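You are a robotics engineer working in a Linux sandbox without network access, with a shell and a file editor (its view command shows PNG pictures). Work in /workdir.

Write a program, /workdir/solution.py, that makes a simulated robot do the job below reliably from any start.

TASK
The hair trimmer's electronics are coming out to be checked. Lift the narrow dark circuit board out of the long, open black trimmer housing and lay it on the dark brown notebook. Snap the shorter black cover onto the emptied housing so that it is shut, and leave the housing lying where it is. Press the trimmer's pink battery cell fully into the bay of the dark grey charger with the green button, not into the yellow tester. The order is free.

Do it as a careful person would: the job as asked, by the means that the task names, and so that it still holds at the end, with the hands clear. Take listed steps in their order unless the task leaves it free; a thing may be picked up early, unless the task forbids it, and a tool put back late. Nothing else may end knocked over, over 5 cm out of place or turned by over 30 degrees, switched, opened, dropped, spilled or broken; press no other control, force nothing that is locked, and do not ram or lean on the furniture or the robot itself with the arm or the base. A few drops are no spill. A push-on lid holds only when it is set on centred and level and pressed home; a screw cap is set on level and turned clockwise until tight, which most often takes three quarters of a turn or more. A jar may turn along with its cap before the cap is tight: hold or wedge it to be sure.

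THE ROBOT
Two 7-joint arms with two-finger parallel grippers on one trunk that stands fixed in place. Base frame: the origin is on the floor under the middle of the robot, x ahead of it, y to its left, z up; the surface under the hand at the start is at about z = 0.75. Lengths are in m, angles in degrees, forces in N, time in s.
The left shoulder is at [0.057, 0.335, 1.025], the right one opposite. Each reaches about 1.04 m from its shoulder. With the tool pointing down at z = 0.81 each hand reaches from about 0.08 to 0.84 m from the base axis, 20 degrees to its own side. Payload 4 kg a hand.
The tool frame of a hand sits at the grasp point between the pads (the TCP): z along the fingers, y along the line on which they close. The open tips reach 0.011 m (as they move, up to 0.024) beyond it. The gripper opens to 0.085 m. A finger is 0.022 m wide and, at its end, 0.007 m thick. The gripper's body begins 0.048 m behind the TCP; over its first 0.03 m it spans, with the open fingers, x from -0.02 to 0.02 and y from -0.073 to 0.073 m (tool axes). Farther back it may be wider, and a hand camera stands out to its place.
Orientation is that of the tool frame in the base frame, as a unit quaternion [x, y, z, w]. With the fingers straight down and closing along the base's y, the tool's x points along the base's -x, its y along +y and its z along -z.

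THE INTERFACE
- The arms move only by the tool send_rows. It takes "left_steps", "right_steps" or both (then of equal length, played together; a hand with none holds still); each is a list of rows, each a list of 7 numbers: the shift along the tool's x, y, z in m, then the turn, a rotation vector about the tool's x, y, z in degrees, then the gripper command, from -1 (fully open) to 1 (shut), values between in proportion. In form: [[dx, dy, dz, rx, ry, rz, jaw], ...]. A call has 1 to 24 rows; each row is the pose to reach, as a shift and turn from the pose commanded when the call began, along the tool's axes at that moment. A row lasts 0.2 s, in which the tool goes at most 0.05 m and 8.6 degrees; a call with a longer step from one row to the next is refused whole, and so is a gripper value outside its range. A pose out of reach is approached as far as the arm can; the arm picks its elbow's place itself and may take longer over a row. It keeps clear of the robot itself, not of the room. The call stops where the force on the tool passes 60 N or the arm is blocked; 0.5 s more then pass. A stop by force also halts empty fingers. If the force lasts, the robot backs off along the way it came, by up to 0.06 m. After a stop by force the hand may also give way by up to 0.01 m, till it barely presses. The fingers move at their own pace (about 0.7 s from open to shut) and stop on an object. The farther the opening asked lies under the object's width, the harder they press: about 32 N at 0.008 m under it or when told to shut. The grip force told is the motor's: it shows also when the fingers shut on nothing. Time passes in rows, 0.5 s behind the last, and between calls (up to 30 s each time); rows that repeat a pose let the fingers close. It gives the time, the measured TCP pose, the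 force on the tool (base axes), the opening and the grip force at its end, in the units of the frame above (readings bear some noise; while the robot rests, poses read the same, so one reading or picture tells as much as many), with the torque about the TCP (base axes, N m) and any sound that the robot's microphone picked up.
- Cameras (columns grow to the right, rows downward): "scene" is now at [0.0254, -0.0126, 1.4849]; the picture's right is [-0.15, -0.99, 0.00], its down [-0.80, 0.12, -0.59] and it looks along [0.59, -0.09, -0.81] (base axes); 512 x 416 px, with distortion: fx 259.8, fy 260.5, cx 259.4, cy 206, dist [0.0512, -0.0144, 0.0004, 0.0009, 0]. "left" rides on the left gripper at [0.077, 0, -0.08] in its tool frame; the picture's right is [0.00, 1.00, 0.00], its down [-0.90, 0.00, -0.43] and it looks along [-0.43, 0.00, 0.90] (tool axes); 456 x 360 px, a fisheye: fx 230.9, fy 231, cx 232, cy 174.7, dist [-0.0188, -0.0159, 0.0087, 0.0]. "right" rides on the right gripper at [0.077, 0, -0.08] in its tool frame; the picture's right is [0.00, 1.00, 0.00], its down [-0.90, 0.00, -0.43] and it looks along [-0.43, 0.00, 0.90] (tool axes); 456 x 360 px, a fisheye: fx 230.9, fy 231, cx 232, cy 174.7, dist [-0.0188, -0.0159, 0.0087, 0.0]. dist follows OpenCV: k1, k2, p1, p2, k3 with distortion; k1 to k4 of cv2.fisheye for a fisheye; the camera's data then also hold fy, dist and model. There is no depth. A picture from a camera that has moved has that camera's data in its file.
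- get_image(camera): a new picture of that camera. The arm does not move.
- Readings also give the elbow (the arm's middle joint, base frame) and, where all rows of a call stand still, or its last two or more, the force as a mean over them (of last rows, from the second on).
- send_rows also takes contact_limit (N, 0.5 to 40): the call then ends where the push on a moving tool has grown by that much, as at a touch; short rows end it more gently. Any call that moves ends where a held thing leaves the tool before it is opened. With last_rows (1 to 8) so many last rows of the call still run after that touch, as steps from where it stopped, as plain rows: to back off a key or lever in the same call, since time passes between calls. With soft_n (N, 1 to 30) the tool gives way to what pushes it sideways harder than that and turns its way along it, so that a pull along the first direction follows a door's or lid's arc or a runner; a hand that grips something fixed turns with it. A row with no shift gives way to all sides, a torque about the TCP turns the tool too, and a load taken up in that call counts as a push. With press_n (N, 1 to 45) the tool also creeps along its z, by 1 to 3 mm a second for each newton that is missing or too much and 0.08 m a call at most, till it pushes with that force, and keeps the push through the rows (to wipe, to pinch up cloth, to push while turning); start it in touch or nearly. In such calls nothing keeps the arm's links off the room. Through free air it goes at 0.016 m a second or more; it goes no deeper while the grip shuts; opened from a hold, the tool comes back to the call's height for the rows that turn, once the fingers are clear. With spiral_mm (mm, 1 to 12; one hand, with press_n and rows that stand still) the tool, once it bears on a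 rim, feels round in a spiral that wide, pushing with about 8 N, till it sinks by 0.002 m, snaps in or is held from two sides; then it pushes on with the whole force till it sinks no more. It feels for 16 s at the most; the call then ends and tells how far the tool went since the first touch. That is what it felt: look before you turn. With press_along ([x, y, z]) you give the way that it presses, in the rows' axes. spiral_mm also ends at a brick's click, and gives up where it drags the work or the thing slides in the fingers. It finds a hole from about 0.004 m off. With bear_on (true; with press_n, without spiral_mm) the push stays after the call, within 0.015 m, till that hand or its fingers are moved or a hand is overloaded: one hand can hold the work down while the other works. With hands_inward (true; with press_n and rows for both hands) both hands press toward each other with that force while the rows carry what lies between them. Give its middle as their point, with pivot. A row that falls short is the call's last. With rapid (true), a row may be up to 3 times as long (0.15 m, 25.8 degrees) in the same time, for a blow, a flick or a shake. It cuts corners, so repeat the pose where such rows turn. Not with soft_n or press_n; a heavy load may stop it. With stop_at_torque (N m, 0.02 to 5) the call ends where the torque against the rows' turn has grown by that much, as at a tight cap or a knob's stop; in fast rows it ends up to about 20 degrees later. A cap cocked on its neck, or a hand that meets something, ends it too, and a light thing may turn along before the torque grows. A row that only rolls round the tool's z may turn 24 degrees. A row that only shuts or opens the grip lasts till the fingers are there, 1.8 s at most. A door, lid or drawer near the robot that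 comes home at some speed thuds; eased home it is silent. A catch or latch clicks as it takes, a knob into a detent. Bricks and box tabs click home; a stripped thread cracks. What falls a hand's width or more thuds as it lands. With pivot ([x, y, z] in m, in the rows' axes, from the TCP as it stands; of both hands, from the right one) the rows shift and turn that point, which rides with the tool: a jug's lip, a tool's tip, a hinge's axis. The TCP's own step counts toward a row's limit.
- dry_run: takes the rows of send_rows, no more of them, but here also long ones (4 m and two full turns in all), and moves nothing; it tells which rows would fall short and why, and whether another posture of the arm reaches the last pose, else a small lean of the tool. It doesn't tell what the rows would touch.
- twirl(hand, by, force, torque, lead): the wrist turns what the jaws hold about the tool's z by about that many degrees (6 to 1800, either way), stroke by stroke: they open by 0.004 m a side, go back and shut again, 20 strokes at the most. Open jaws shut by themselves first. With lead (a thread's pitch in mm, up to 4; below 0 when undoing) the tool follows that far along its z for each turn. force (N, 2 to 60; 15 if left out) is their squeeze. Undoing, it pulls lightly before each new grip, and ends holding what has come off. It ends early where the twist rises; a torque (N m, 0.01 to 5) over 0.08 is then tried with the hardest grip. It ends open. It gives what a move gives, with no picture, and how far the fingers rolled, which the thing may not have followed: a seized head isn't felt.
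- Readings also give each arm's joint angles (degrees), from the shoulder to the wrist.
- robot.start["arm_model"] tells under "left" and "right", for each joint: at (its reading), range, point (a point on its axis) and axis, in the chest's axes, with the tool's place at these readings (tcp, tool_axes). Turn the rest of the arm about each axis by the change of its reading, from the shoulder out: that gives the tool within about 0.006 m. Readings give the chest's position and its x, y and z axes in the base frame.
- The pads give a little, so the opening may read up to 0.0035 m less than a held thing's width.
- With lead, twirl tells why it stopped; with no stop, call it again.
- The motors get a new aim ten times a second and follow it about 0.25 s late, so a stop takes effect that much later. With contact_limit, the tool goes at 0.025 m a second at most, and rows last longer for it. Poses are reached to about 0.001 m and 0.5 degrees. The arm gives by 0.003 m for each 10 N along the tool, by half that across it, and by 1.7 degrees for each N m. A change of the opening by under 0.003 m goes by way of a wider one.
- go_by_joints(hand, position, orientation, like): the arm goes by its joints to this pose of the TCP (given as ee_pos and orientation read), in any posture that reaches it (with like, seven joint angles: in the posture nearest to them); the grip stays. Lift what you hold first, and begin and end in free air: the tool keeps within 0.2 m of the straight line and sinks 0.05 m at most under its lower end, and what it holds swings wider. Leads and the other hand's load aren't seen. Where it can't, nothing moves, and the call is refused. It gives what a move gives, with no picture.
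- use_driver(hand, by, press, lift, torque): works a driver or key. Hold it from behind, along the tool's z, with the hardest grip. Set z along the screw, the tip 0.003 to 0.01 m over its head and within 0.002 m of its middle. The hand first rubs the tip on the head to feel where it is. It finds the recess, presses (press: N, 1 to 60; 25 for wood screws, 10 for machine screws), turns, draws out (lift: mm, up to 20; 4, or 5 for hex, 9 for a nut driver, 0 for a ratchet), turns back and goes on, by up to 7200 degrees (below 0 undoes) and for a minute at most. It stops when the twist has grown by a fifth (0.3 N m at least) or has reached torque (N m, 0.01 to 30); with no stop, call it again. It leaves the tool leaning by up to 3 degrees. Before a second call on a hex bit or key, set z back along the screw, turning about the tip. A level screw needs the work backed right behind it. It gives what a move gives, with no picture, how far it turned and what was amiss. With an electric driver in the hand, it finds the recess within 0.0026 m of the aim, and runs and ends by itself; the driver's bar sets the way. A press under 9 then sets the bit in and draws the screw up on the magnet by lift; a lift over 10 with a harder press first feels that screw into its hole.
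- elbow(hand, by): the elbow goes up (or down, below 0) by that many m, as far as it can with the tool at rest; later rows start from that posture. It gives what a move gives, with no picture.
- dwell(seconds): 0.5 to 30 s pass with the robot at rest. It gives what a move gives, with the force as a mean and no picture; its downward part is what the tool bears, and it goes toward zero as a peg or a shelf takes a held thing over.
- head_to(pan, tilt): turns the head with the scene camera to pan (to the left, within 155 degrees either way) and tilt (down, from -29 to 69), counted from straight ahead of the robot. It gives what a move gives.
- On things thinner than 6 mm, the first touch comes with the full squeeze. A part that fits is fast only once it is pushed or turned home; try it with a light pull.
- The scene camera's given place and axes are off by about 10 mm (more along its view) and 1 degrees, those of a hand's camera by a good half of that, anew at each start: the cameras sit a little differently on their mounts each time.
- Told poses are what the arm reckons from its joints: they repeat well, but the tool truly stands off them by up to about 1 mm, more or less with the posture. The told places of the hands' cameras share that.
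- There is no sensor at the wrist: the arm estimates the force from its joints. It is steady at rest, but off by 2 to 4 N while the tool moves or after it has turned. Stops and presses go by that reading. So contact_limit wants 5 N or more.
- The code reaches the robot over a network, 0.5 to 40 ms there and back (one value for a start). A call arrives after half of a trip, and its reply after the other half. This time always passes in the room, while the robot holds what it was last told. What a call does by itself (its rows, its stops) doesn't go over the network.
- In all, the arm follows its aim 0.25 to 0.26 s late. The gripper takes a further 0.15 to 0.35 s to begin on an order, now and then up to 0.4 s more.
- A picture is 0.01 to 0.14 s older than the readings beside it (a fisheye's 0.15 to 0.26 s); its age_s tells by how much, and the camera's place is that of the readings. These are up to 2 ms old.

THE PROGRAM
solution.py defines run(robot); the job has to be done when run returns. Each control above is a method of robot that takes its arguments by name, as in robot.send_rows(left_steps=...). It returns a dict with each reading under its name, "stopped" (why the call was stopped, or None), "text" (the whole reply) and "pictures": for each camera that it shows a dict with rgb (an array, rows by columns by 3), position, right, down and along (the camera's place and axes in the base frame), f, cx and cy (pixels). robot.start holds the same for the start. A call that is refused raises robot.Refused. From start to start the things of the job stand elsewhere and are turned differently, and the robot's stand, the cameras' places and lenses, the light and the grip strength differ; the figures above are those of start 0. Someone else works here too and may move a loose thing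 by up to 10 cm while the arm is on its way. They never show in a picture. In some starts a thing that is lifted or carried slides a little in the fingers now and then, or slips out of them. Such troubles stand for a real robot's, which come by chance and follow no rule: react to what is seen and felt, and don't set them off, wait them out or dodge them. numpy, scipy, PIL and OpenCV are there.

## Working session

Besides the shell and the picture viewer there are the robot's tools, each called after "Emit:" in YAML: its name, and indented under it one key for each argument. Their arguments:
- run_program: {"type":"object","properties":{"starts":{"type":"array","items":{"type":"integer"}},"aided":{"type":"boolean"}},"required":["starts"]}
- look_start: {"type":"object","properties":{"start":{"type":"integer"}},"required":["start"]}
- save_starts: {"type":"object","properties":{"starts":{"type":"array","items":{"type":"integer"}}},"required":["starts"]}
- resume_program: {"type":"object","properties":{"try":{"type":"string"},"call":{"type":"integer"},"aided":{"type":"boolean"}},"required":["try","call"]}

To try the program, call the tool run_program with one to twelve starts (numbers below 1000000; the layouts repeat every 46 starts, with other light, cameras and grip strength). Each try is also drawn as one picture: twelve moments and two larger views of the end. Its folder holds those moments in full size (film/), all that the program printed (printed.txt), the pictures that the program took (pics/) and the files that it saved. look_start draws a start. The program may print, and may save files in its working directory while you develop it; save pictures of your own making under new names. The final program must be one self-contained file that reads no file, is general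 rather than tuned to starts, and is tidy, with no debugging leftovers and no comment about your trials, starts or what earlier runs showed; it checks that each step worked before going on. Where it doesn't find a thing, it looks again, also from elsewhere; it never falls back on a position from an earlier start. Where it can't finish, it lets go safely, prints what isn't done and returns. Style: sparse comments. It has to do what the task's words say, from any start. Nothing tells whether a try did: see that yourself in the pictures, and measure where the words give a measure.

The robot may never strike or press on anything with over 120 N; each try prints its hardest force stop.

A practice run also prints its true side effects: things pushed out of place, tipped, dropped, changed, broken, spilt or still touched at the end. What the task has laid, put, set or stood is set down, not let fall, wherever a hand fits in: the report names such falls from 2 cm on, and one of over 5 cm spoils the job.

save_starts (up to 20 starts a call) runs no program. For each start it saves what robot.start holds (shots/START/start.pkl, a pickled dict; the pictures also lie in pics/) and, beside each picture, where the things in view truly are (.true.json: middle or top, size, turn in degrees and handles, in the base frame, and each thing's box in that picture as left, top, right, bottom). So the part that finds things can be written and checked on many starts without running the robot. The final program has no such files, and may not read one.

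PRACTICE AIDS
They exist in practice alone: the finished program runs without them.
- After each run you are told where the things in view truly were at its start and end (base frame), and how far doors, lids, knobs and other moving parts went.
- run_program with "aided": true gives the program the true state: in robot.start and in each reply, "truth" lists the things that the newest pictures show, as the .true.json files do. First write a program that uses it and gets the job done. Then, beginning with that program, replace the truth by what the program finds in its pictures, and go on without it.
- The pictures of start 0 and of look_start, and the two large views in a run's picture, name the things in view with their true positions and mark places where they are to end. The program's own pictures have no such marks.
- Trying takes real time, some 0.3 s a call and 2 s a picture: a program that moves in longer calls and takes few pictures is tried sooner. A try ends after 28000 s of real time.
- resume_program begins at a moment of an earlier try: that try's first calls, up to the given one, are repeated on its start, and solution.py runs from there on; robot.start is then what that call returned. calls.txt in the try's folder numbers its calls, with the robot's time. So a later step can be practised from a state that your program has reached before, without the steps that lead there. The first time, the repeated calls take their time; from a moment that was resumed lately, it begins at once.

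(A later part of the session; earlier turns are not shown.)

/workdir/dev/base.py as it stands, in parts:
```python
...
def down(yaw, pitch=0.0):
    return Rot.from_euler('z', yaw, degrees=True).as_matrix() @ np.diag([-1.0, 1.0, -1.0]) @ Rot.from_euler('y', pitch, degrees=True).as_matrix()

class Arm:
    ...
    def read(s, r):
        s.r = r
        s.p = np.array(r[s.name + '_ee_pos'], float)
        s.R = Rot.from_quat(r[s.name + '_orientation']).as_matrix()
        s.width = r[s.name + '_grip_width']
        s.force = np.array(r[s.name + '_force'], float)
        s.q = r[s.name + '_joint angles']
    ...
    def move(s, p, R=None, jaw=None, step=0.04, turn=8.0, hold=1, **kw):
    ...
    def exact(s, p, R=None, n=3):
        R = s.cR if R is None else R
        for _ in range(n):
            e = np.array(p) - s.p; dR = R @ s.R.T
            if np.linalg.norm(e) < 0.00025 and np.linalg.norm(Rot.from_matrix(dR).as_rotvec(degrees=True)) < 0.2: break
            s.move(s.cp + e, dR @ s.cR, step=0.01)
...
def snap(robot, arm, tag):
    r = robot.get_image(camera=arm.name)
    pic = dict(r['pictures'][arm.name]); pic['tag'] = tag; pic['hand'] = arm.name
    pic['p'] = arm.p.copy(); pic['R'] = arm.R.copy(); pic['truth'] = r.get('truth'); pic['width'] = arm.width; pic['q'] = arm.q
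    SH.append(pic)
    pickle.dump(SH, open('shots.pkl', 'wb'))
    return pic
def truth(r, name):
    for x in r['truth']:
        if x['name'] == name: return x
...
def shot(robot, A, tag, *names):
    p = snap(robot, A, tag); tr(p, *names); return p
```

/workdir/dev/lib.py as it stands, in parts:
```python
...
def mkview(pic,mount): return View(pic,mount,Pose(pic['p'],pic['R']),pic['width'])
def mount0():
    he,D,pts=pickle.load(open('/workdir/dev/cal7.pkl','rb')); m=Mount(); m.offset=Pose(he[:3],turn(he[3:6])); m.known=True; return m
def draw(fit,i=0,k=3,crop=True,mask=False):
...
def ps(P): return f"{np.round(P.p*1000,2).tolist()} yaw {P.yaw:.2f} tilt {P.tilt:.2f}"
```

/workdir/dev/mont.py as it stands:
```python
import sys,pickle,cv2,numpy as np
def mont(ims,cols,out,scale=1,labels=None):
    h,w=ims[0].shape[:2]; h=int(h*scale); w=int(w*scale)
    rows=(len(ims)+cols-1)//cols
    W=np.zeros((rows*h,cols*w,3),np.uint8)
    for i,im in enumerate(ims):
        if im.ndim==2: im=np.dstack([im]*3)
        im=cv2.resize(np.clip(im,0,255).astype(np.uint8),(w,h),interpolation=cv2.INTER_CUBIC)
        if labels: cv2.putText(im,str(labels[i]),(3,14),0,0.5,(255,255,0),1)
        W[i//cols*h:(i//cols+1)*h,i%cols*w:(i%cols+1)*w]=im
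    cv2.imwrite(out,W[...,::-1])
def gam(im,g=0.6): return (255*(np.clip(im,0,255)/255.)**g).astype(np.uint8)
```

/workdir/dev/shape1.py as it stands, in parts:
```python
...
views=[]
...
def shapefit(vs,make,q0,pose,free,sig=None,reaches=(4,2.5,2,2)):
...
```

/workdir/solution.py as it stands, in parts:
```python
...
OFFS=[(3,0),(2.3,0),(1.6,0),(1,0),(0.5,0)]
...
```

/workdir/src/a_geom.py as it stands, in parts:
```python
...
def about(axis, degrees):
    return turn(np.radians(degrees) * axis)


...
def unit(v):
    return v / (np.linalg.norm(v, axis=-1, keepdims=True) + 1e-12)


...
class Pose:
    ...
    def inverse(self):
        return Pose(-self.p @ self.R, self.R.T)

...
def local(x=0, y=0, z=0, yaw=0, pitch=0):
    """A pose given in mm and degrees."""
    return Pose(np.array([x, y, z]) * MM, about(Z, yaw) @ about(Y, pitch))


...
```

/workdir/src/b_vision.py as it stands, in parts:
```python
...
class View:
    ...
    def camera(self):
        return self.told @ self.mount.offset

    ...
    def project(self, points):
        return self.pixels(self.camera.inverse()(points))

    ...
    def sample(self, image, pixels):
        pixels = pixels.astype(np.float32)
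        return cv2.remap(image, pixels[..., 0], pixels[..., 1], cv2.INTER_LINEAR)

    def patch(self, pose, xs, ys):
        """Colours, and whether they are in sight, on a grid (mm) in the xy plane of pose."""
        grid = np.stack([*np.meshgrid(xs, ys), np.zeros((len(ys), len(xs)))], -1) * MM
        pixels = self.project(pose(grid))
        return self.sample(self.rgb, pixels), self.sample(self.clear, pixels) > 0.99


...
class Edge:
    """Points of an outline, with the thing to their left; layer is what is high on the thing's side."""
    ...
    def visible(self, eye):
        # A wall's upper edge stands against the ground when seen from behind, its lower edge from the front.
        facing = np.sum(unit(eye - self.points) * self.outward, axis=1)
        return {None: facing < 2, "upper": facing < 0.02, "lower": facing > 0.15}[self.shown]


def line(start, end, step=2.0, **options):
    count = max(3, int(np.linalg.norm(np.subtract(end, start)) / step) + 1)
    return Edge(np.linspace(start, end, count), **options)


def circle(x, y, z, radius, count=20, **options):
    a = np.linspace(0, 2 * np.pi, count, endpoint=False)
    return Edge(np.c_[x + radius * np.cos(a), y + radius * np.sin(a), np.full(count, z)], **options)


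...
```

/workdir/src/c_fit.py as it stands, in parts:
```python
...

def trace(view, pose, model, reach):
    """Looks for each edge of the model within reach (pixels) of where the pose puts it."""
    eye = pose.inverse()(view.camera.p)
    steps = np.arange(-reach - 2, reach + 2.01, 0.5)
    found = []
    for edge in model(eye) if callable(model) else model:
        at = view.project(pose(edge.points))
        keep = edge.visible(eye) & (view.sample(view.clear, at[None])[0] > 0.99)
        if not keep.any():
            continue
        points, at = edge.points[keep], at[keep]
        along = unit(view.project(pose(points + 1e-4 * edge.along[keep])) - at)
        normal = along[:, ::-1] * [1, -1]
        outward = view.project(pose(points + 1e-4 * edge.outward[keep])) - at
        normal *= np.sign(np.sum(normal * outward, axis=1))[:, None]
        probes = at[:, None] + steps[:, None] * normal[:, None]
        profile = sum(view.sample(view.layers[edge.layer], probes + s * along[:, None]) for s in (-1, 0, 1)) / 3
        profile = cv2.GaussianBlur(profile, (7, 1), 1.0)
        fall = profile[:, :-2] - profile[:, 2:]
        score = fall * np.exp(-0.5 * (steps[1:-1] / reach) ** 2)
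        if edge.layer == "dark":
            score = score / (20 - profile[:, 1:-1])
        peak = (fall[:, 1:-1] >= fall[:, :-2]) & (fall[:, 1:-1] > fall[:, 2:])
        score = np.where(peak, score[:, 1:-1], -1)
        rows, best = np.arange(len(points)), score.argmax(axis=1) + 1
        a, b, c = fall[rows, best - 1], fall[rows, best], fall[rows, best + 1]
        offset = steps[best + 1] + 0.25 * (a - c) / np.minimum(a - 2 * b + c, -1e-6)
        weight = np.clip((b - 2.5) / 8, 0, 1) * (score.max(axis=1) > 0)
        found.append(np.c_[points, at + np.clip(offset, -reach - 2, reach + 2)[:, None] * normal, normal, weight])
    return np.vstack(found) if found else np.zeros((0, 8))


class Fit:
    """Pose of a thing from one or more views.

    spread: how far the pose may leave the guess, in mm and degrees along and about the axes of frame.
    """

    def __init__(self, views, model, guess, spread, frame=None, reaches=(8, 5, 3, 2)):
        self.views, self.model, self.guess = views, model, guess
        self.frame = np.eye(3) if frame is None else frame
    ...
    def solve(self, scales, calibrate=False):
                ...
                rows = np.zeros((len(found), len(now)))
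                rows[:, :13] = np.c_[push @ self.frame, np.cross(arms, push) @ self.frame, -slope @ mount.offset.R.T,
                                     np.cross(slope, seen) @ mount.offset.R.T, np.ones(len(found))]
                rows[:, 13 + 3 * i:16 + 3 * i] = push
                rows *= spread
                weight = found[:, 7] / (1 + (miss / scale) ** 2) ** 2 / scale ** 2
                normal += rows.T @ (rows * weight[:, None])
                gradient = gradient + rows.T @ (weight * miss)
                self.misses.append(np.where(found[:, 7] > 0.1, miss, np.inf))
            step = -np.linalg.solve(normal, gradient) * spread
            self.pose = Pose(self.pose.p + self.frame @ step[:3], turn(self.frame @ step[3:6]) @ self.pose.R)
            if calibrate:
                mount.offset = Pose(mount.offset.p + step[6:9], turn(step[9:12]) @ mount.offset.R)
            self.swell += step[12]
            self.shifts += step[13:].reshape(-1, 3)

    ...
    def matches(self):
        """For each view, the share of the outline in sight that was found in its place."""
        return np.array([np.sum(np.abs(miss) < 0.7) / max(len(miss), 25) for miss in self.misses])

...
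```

View /workdir/dev/a.png

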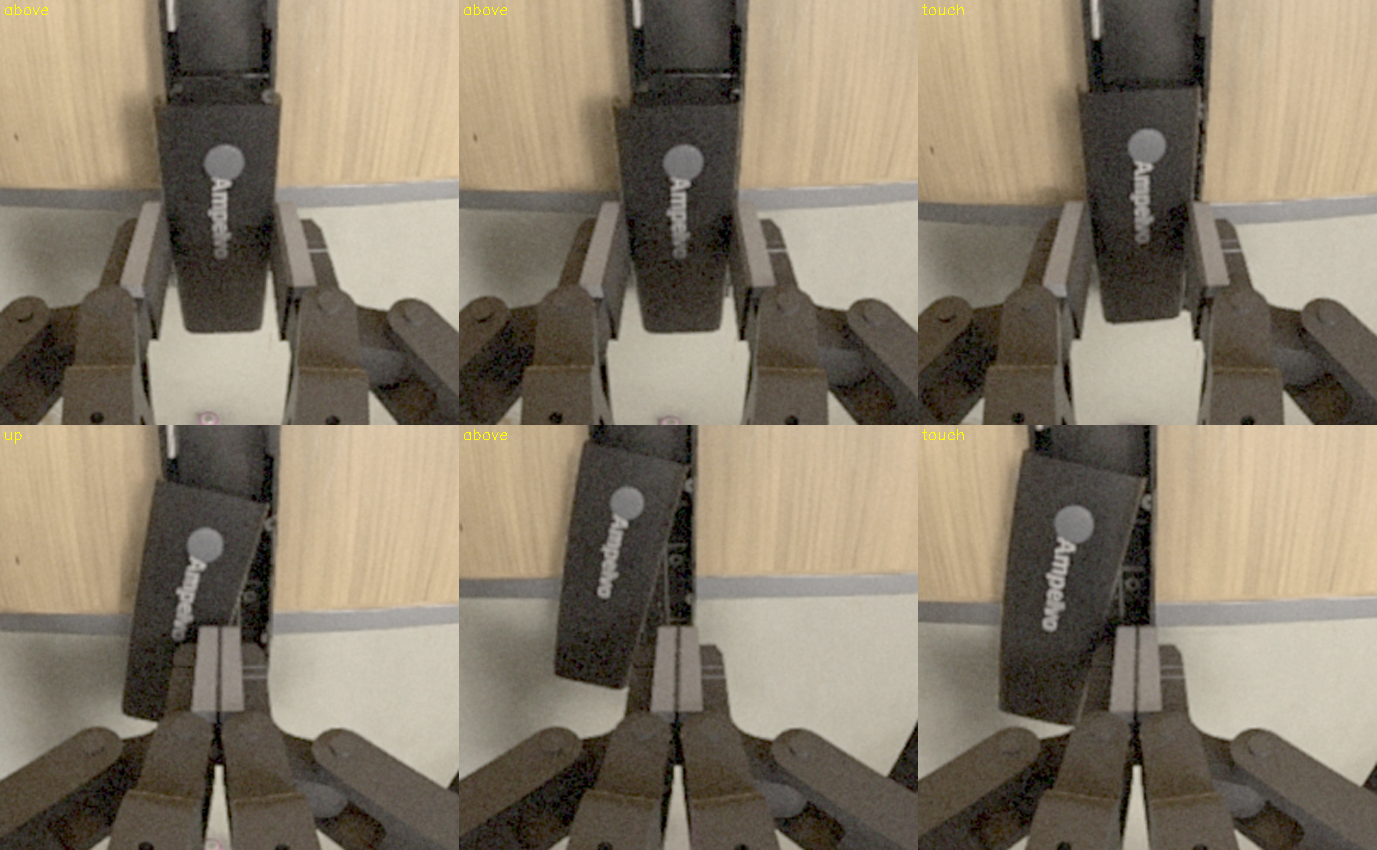

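```bash
cd /workdir && cat > dev/e7.py <<'E'
def run(robot):
    L = Arm(robot, 'left'); L.jaw = 1
    P = np.array([0.3706, 0.0218, 0.764 + 0.0245])
    Rg = down(89.2)
    L.move(P + [0, 0, 0.03], Rg, hold=2)
    L.move(P + [0, 0, 0.012], hold=2)
    p = shot(robot, L, 'above', 'trimmer cover', 'trimmer housing')
    for off in OFFS:
        c = np.array(truth(p, 'trimmer cover')['centre']); h = np.array(truth(p, 'trimmer housing')['centre'])
        if L.width < 0.02: break
        P = L.p + (h + [0, 0.022, 0.011] - c) + np.r_[off, 0] * 0.001
        L.exact(P + [0, 0, 0.007], Rg); print('OFF', off, L.p)
        shot(robot, L, 'above', 'trimmer cover', 'trimmer housing')
        out = []; f0 = L.force[2]
        for i in range(12):
            r = L.move(L.cp + [0, 0, -0.0015], step=0.001, hold=1)
            out.append('%.1f:%.0f%s' % ((L.p[2] - P[2]) * 1000, L.force[2] - f0, ' SNAP' if 'snap' in r['text'] else ''))
            if 'snap' in r['text'] or L.force[2] - f0 > (17 if L.p[2] - P[2] < 0.002 else 8): break
        print(*out, L.width, L.force)
        shot(robot, L, 'touch', 'trimmer cover', 'trimmer housing')
        if 'snap' in r['text']: break
        L.move(P + [0, 0, 0.012], step=0.003, hold=2)
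        p = snap(robot, L, 'up')
E
(cat dev/base.py; echo "OFFS=[(0,3),(0,-3),(2,0),(-2,0),(0,2),(0,-2),(1.2,0),(-1.2,0),(0,1.2),(0,-1.2),(0,0)]"; cat dev/e7.py) > solution.py
```

```text
(no output)
```

Emit:
resume_program:
  try: "runs/008_start0"
  call: 46
  aided: true

```text
start 0: the program ran to its end; ended at 103 s after 50 calls; force stops 0; side effects: housing/cap is still touched; picture: runs/014_start0/film.png
truly, at the start (base frame, m): circuit board middle [0.37, 0.022, 0.76], turned 90.0 degrees; dark notebook middle [0.391, -0.351, 0.755], turned 134.0 degrees; trimmer housing middle [0.37, 0.001, 0.757], turned 90.0 degrees; battery cell middle [0.386, 0.233, 0.757], turned -93.0 degrees; cell charger bay top [0.601, 0.378, 0.774], turned 18.0 degrees; contact cleaner nozzle middle [0.584, -0.366, 0.964], slid to -0.0 (shut 0.0, open 0.003); charger button middle [0.581, 0.341, 0.775], slid to -0.0 (shut 0.0, open 0.001); contact cleaner can middle [0.584, -0.358, 0.853], turned 90.0 degrees; computer mouse middle [0.585, -0.2, 0.772], turned 174.0 degrees; cell charger cord middle [0.538, 0.401, 0.763]; cell charger middle [0.606, 0.362, 0.768], turned 18.0 degrees; cell charger plug middle [0.575, 0.477, 0.806], turned 0.0 degrees; flux tin lid middle [0.584, -0.098, 0.768], turned 90.0 degrees; stubby screwdriver middle [0.518, -0.26, 0.766], turned 95.0 degrees; flux brush middle [0.518, -0.103, 0.754], turned -92.0 degrees; flux tin middle [0.584, -0.098, 0.761], turned 90.0 degrees
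truly, at the end (base frame, m): circuit board middle [0.389, -0.353, 0.77], turned 45.0 degrees; dark notebook middle [0.391, -0.351, 0.755], turned 134.0 degrees; trimmer housing middle [0.371, 0.005, 0.757], turned 89.0 degrees; battery cell middle [0.386, 0.233, 0.757], turned -93.0 degrees; cell charger bay top [0.601, 0.378, 0.774], turned 18.0 degrees; trimmer cover middle [0.371, 0.027, 0.768], turned 89.0 degrees; trimmer power button middle [0.369, -0.002, 0.768], slid to -0.0 (shut 0.0, open 0.001); motor spring clip middle [0.384, -0.04, 0.758], slid to -0.0006 (shut -0.001, open 0.001); flux brush middle [0.518, -0.103, 0.754], turned -92.0 degrees; notebook cover middle [0.391, -0.351, 0.761], turned to -0.0 degrees (shut 0.0, open 178.0); brass wool pot middle [0.584, -0.018, 0.766], turned 90.0 degrees; contact cleaner nozzle middle [0.584, -0.366, 0.964], slid to -0.0 (shut 0.0, open 0.003); flux tin lid middle [0.584, -0.098, 0.768], turned 90.0 degrees; flux tin middle [0.584, -0.098, 0.761], turned 90.0 degrees; stubby screwdriver middle [0.518, -0.26, 0.766], turned 95.0 degrees; contact cleaner can middle [0.584, -0.358, 0.853], turned 90.0 degrees
truly, parts that move: contact cleaner nozzle slides from 0 (shut) to 3 (open) mm: -0 at the start, -0 to -0 on the way, -0 at the end; charger button slides from 0 (shut) to 1 (open) mm: -0 at the start, -0 to -0 on the way, -0 at the end; trimmer power button slides from 0 (shut) to 1 (open) mm: -0 at the start, -0 to -0 on the way, -0 at the end; notebook cover turns from 0 (shut) to 178 (open) degrees: -0 at the start, -0 to -0 on the way, -0 at the end; motor spring clip slides from -1 (shut) to 1 (open) mm: -0.6 at the start, -0.6 to -0.6 on the way, -0.6 at the end; soldering iron button slides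 from 0 (shut) to 1 (open) mm: -0 at the start, -0 to -0 on the way, -0 at the end
   T trimmer cover [0.37, 0.019, 0.779] 89.0 1 
   T trimmer housing [0.37, 0.001, 0.757] 90.0 0 
OFF (0, 3) [0.3702 0.0291 0.7967]
   T trimmer cover [0.37, 0.026, 0.775] 89.0 1 
   T trimmer housing [0.37, 0.001, 0.757] 90.0 0 
5.6:1 4.2:0 2.9:2 2.7:5 1.9:6 1.7:8 1.6:11 1.0:14 0.9:17 1.1:19 0.0324 [-4.  -0.4 19.3]
   T trimmer cover [0.371, 0.023, 0.769] 89.0 2 
   T trimmer housing [0.371, 0.001, 0.757] 90.0 0 
OFF (0, -3) [0.3697 0.0254 0.7958]
   T trimmer cover [0.37, 0.022, 0.774] 89.0 2 
   T trimmer housing [0.37, 0.004, 0.757] 90.0 0 
4.6:1 3.8:2 3.6:4 2.6:7 2.0:7 1.7:10 1.7:12 1.6:17 1.6:19 0.0324 [-2.5 -1.4 19.4]
   T trimmer cover [0.37, 0.021, 0.769] 89.0 1 
   T trimmer housing [0.37, 0.004, 0.757] 89.0 0 
OFF (2, 0) [0.3705 0.0303 0.7969]
   T trimmer cover [0.37, 0.027, 0.775] 89.0 1 
   T trimmer housing [0.369, 0.005, 0.757] 89.0 0 
5.2:0 4.1:1 3.2:1 1.6:2 1.1:4 0.5:7 0.4:10 0.3:12 -0.4:14 SNAP 0.0324 [-3.3  1.1 13.8]
   T trimmer cover [0.371, 0.027, 0.768] 89.0 0 
   T trimmer housing [0.371, 0.005, 0.757] 89.0 0
```

```bash
cd /workdir/dev && cat > rim.py <<'E'
from shape1 import *
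P=Pose([0.3705,0.001,0.765],about(Z,90.2))
ims=[]
for i in (0,1,2,3,6,9,12,15,16,18):
    v=views[i]
    im,ok=v.patch(P,np.arange(-72,72,0.15),np.r_[np.arange(22,10,-0.15),np.arange(-10,-22,-0.15)])
    im=gam(im,0.6).copy()
    for x in range(-60,61,20):
        hw=16.15-1.4*x/66
        cv2.circle(im,(int((x+72)/.15),int((22-hw)/.15)),1,(255,0,0),-1); cv2.circle(im,(int((x+72)/.15),80+int((hw-10)/.15)),1,(255,0,0),-1)
    ims.append(im)
mont(ims,2,'a.png',0.8)
E
python rim.py
```

```text
(no output)
```

View /workdir/dev/a.png

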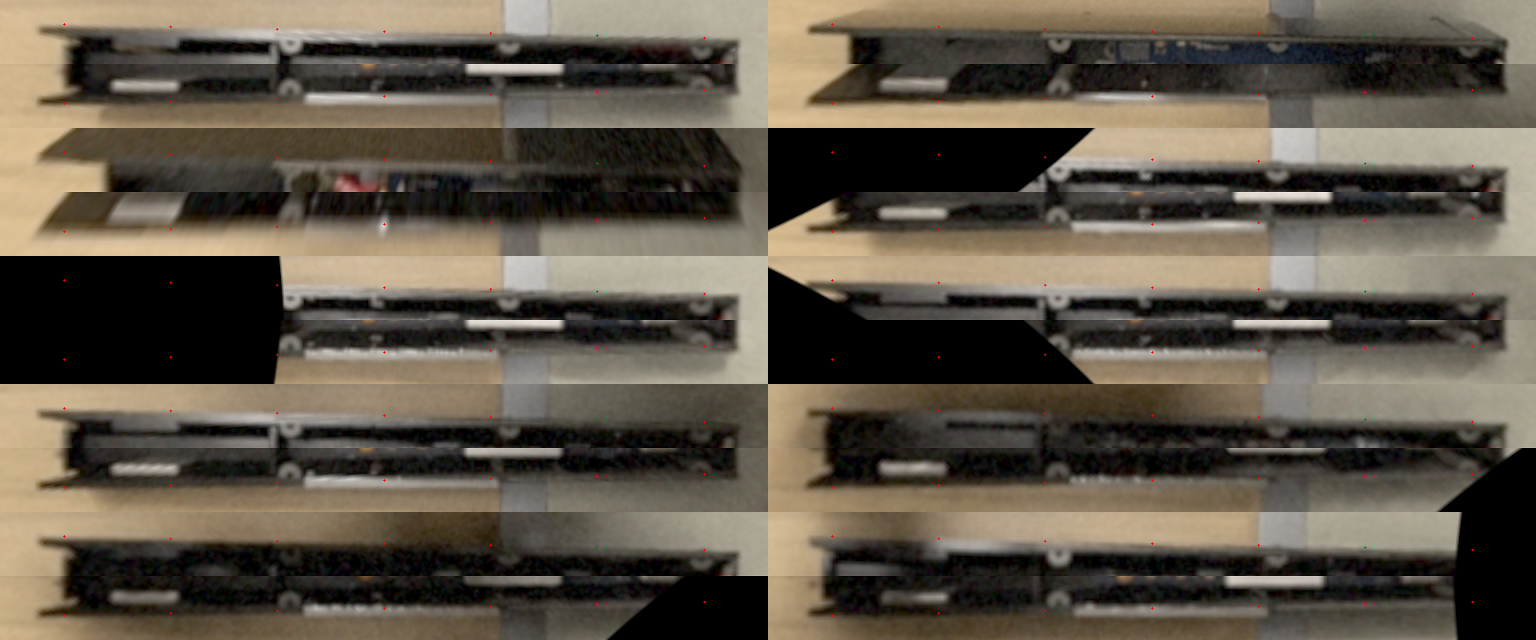

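```bash
cd /workdir/dev && python -c "
from lib import *
S=pickle.load(open('../runs/007_start0/shots.pkl','rb')); T=pickle.load(open('../runs/012_start0/shots.pkl','rb'))
print([t['tag'] for t in T])
m=mount0(); ims=[]
for i in (35,36,37,38):
    v=mkview(S[i],m); c=v.project(np.array([0.386,0.233,0.757])).astype(int)
    ims.append(cv2.resize(gam(np.pad(v.rgb,((70,70),(70,70),(0,0)))[c[1]:c[1]+140,c[0]:c[0]+140],0.7),(380,380),interpolation=cv2.INTER_CUBIC))
for t in T[:8]: ims.append(cv2.resize(gam(t['rgb'][90:310,122:342],0.6),(380,380),interpolation=cv2.INTER_CUBIC))
mont(ims,4,'a.png',1,['']*4+[t['tag'] for t in T[:8]])
"; cat e6.py
```

```text
['cell', 'cell', 'above', 'touch', 'touch', 'touch', 'touch', 'touch', 'touch', 'touch', 'touch', 'touch', 'touch', 'touch', 'touch', 'touch', 'touch', 'touch', 'touch', 'touch', 'touch', 'touch', 'touch', 'touch']
def run(robot):
    L = Arm(robot, 'left'); R = Arm(robot, 'right')
    t = truth(robot.start, 'battery cell'); c = np.array(t['centre']); b = truth(robot.start, 'cell charger bay'); B = np.array(b['top'])
    yaw = t['yaw'] + 180
    P = c + [0, 0, ext(0.014) - 0.0035]
    L.move(P + [0, 0, 0.06], down(yaw), jaw=jaw(0.035), hold=2)
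    L.move(P, step=0.015); L.exact(P); L.log('cell'); shot(robot, L, 'cell', 'battery cell')
    L.grip(0, 3); L.log('grip')
    L.move(P + [0, 0, 0.10], step=0.02)
    shot(robot, L, 'cell', 'battery cell'); L.log()
    Rg = down(b['yaw'] + 180)
    Q = B + [0, 0, 0.007 + ext(0.014) - 0.0035]
    L.move(Q + [0, 0, 0.06], Rg, hold=2)
    L.move(Q + [0, 0, 0.018], hold=2)
    p = shot(robot, L, 'above', 'battery cell', 'cell charger bay'); L.log()
    c = np.array(truth(p, 'battery cell')['centre'])
    if np.linalg.norm(c[:2] - B[:2]) > 0.002: Q[:2] = L.p[:2] + B[:2] - c[:2]
    L.exact(Q + [0, 0, 0.016], Rg)
    for i in range(12):
        L.move(L.cp + [0, 0, -0.002], step=0.001, hold=2); L.log('down')
        shot(robot, L, 'touch', 'battery cell', 'cell charger spring contact')
    L.move(L.cp + [0, 0, 0.005]); L.log('ease')
    L.grip(0.024, 2); L.move(L.cp + [0, 0, 0.03], hold=2)
    shot(robot, L, 'touch', 'battery cell', 'cell charger spring contact', 'cell charger bay')
    L.grip(0, 2)
    L.move(B + [0, 0, 0.014 + 0.024 + 0.003], hold=2)
    for i in range(7):
        L.move(L.cp + [0, 0, -0.002], step=0.001, hold=2); L.log('down')
        shot(robot, L, 'touch', 'battery cell', 'cell charger spring contact')
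    L.move(L.cp + [0, 0, 0.05], jaw=-1, hold=2)
    shot(robot, L, 'touch', 'battery cell', 'cell charger spring contact', 'cell charger bay')
```

View /workdir/dev/a.png

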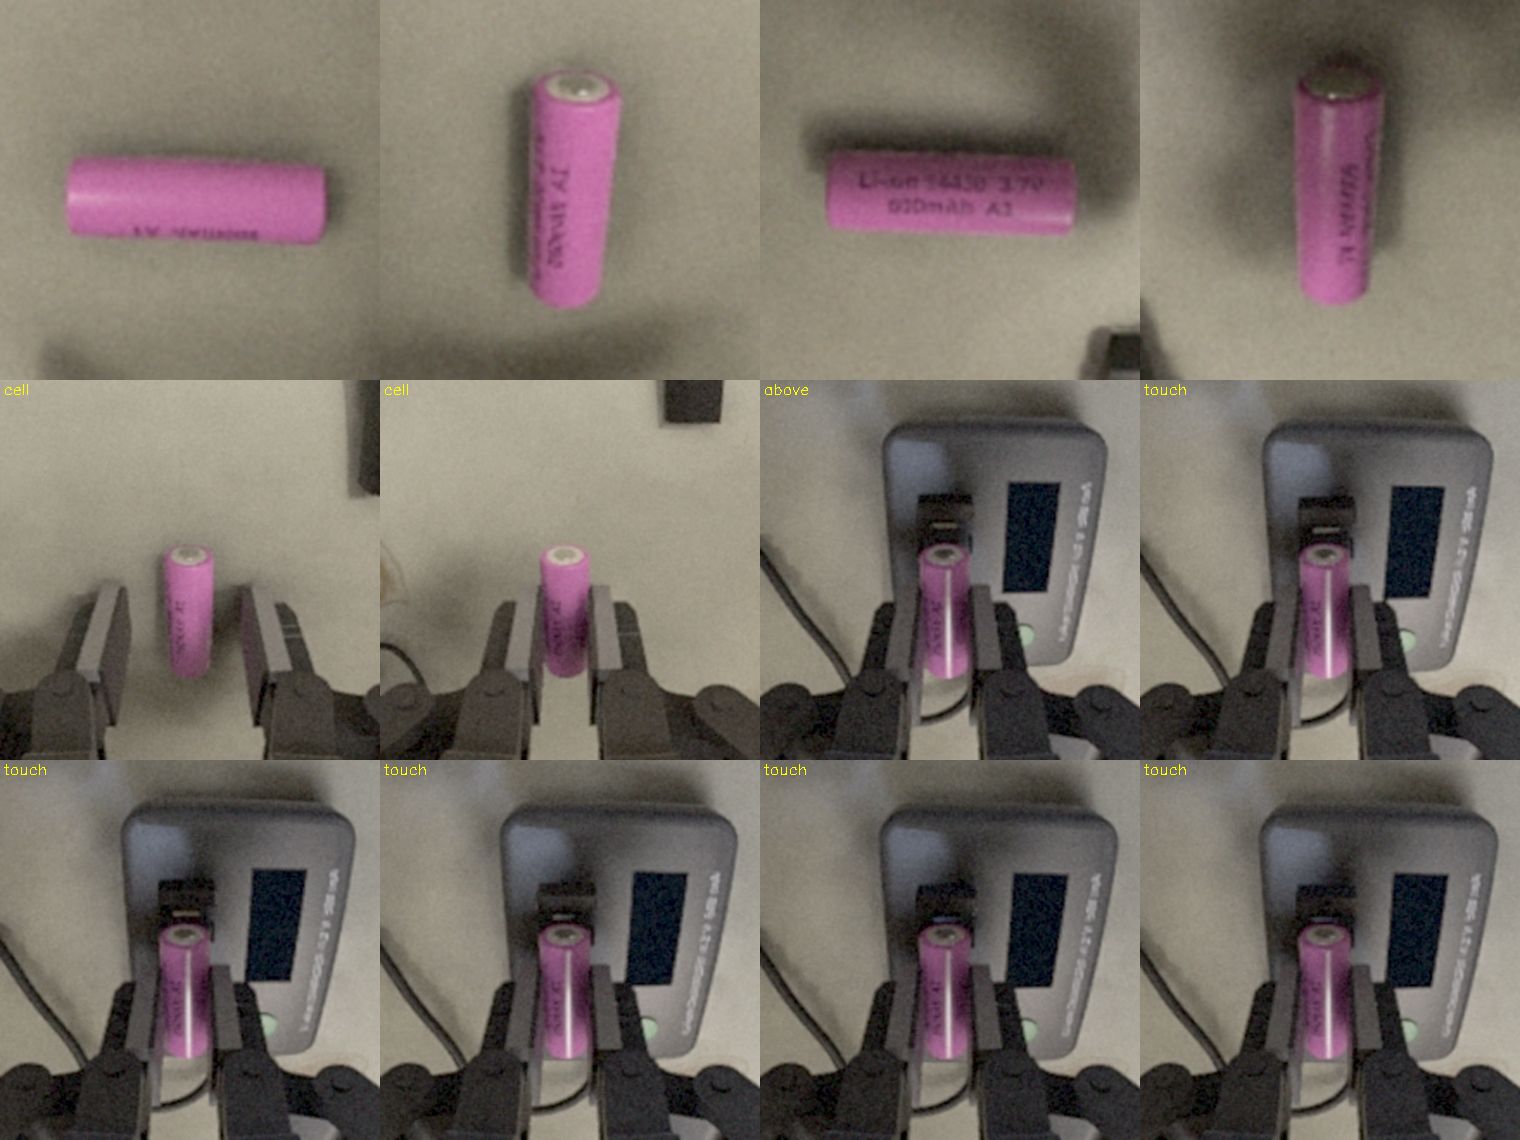

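```bash
cd /workdir && python - <<'E'
s=open('src/c_fit.py').read()
old=s[s.index("def trace("):s.index("class Fit:")]
new='''def trace(view, pose, model, reach):
    """Looks for each edge of the model within reach (pixels) of where the pose puts it."""
    eye = pose.inverse()(view.camera.p)
    steps = np.arange(-reach - 3, reach + 6.01, 0.5)
    found = [np.zeros((0, 9))]
    for number, edge in enumerate(model(eye) if callable(model) else model):
        at = view.project(pose(edge.points))
        keep = edge.visible(eye) & (view.sample(view.clear, at[None])[0] > 0.99)
        if not keep.any():
            continue
        points, at = edge.points[keep], at[keep]
        along = unit(view.project(pose(points + 1e-4 * edge.along[keep])) - at)
        normal = along[:, ::-1] * [1, -1]
        outward = view.project(pose(points + 1e-4 * edge.outward[keep])) - at
        normal *= np.sign(np.sum(normal * outward, axis=1))[:, None]
        probes = at[:, None] + steps[:, None] * normal[:, None]
        profile = sum(view.sample(view.layers[edge.layer], probes + s * along[:, None]) for s in (-1, 0, 1)) / 3
        profile = cv2.GaussianBlur(profile, (7, 1), 1.0)
        fall = np.roll(profile, 1, 1) - np.roll(profile, -1, 1)
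        peak = (fall >= np.roll(fall, 1, 1)) & (fall > np.roll(fall, -1, 1)) & (np.abs(steps) <= reach)
        score = fall * peak * np.exp(-0.5 * (steps / reach) ** 2)
        if edge.layer == "dark":
            score /= 20 - profile
        rows, best = np.arange(len(points)), np.clip(score.argmax(axis=1), 5, len(steps) - 12)
        a, b, c = (fall[rows, best + k] for k in (-1, 0, 1))
        offset = steps[best] + np.clip(0.25 * (a - c) / np.minimum(a - 2 * b + c, -1e-6), -0.5, 0.5)
        weight = np.clip((b - 2) / 6, 0, 1) * (score.max(axis=1) > 0)
        if edge.layer == "dark":
            # A gleaming rim makes a double step, whose darker half lies inside the true outline.
            inner, near, far = (profile[rows, best + k] for k in (-5, 5, 11))
            weight *= 0.15 + 0.85 * np.exp(-((near - far) / (0.25 * np.abs(inner - near) + 3)) ** 2)
        found.append(np.c_[points, at + offset[:, None] * normal, normal, weight, np.full(len(points), number)])
    return np.vstack(found)


'''
s=s.replace(old,new).replace("found[:, 7] > 0.1, miss","found[:, 7] > 0.03, miss")
open('src/c_fit.py','w').write(s)
E
cd dev && cat > shape3.py <<'E'
from shape1 import *
td=[views[i] for i in (0,3,6,9,12,15,16,18,19)]
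def hous(q):
    x=np.r_[np.linspace(-63,63,50)]
    hw=np.polyval([q[0]/4356,q[1]/66,q[2]],x)
    right=np.c_[x,-hw,np.full(len(x),14.)]
    return [Edge(right[x<-19],shown='upper'),Edge(right[x>24],shown='upper'),Edge(right[::-1]*[1,-1,1],shown='upper'),L((66,-13,14+q[3]),(66,13,14+q[3]),14,shown='upper'),L((q[4],11,q[5]),(q[4],-11,q[5]),12,shown='upper')]
q,p=shapefit(td,hous,[0,-1.3,16.3,0,-65,7],Pose([0.3708,0.001,0.751],about(Z,90)),np.array([1,1,1,0,0,1]))
q,p=shapefit(views[:21],hous,q,p,np.array([1,1,1,0,0,1]))
B=p@local(24.5,0,2)
ims=[]
for z in (4,7,10):
    a=np.mean([v.patch(B@local(0,0,z),np.arange(-50,50,0.1),np.arange(18,-18,-0.1))[0] for v in td[:5]],0)
    im=gam(a,0.6).copy()
    for x in range(-50,50,10): cv2.line(im,((x+50)*10,0),((x+50)*10,360),(0,255,255),1); cv2.putText(im,str(x),((x+50)*10+2,12),0,0.45,(255,0,0),1)
    for y in (-10,0,10): cv2.line(im,(0,(18-y)*10),(1000,(18-y)*10),(0,255,255),1)
    ims.append(im)
mont(ims,1,'a.png')
E
python shape3.py
```

```text
med 0.154 q [-0.126, -1.688, 16.158, -0.377, -66.04, 7.552] [370.53, 1.73, 750.42] yaw 90.54 tilt 0.00
{0: (126, -0.09, 0.3), 1: (121, 0.04, 0.16), 2: (400, 0.0, 0.13), 3: (88, 0.02, 0.16), 4: (72, 0.01, 0.1)}
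med 0.193 q [-0.204, -1.685, 16.121, 0.012, -65.939, 6.154] [370.55, 1.19, 751.08] yaw 90.52 tilt 0.00
{0: (223, -0.07, 0.26), 1: (228, 0.0, 0.19), 2: (764, 0.0, 0.17), 3: (237, 0.0, 0.22), 4: (153, 0.0, 0.18)}
```

View /workdir/dev/a.png

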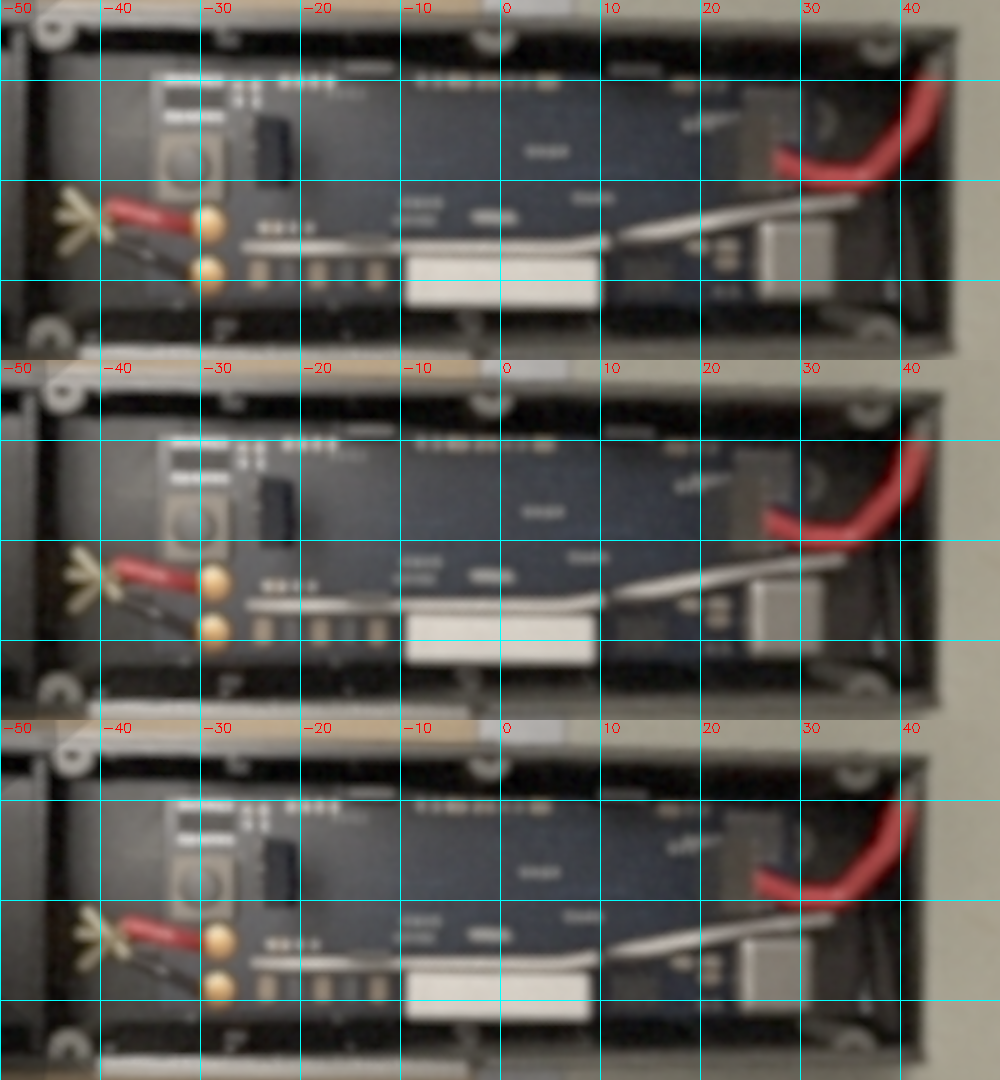

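```bash
cd /workdir/dev && cat > shape4.py <<'E'
from shape1 import *
td=[views[i] for i in (0,3,4,6,7,9,10,12,13,15,16,18,19)]
B=Pose([0.37055,0.00119,0.751],about(Z,90.5))@local(24.5,0,2)
def wire(a,b,r,n):
    a,b=np.array(a,float),np.array(b,float); s=np.cross(unit(b-a),Z)*r
    return [L(a+s,b+s,n,layer='pink'),L(b-s,a-s,n,layer='pink')]
def board(q):
    x0,x1,y0,z=q[:4]; a0,a1,b0,h=q[4:8]
    return [L((x0+1,y0,z),(x1-1,y0,z),9,layer='light'),L((x1,y0+1,z),(x1,y0+3.5,z),3,layer='light'),L((x0,y0+3.5,z),(x0,y0+1,z),3,layer='light'),
      L((a0+1,b0,h),(a1-1,b0,h),4,layer='light'),L((a1,b0+1,h),(a1,b0+6,h),4,layer='light'),L((a0,b0+6,h),(a0,b0+1,h),4,layer='light'),
      circle(q[8],q[9],q[11],q[12],8,layer='warm'),circle(q[8],q[10],q[11],q[12],8,layer='warm')]+wire((-37,q[13],q[14]),(-32,q[15],q[16]),q[23],4)+wire((27,q[17],q[18]),(32,q[19],q[18]),q[23],4)+wire((q[20],3,q[22]),(q[21],8,q[22]),q[23],4)
q,p=shapefit(td,board,[-9.4,9.5,-12.3,7,25,32,-11.4,7,-28.8,-4.2,-9.1,7,1.6,-2.9,7,-4,7,1.7,7,0.3,37.5,41,7,1.1],B,np.array([0,0,0,0,0,0]),reaches=(3,2,2,2))
f=Fit(td,board(q),p,[5,5,1,0,0,5],reaches=(3,2,2)); print(ps(f.pose),f.matches.round(2),f.swell)
mont([draw(f,i) for i in range(6)],3,'a.png')
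S=pickle.load(open('../runs/008_start0/shots.pkl','rb')); print([(i,s['tag']) for i,s in enumerate(S)])
mont([gam(S[i]['rgb']) for i in (2,3,4,5,6,7)],3,'b.png')
E
python shape4.py
```

```text
med 0.177 q [-9.366, 9.912, -12.417, 3.775, 25.997, 33.246, -11.614, 4.007, -29.69, -4.637, -9.765, 1.346, 1.595, -3.153, 3.998, -4.376, 3.052, 1.415, 9.199, 0.203, 35.463, 38.817, 13.144, 1.049] [370.34, 25.69, 753.0] yaw 90.50 tilt 0.00
{0: (117, 0.0, 0.13), 1: (39, -0.0, 0.07), 2: (39, 0.02, 0.12), 3: (44, 0.01, 0.15), 4: (42, 0.01, 0.19), 5: (48, -0.06, 0.21), 6: (104, 0.0, 0.22), 7: (104, 0.04, 0.2), 8: (52, 0.03, 0.17), 9: (52, 0.08, 0.2), 10: (46, 0.0, 0.25), 11: (46, 0.0, 0.23), 12: (44, -0.31, 0.44), 13: (44, -0.27, 0.36)}
[370.35, 25.7, 753.01] yaw 90.47 tilt 0.00 [0.97 0.99 0.7  0.97 0.69 0.99 0.84 0.91 0.6  0.96 0.92 1.   0.92] -0.0071165265256391995
[(0, 'near'), (1, 'down'), (2, 'grip'), (3, 'lift'), (4, 'lift'), (5, 'over'), (6, 'set'), (7, 'left'), (8, 'empty'), (9, 'empty'), (10, 'empty'), (11, 'empty'), (12, 'empty'), (13, 'empty'), (14, 'cover'), (15, 'cover'), (16, 'held')]
```

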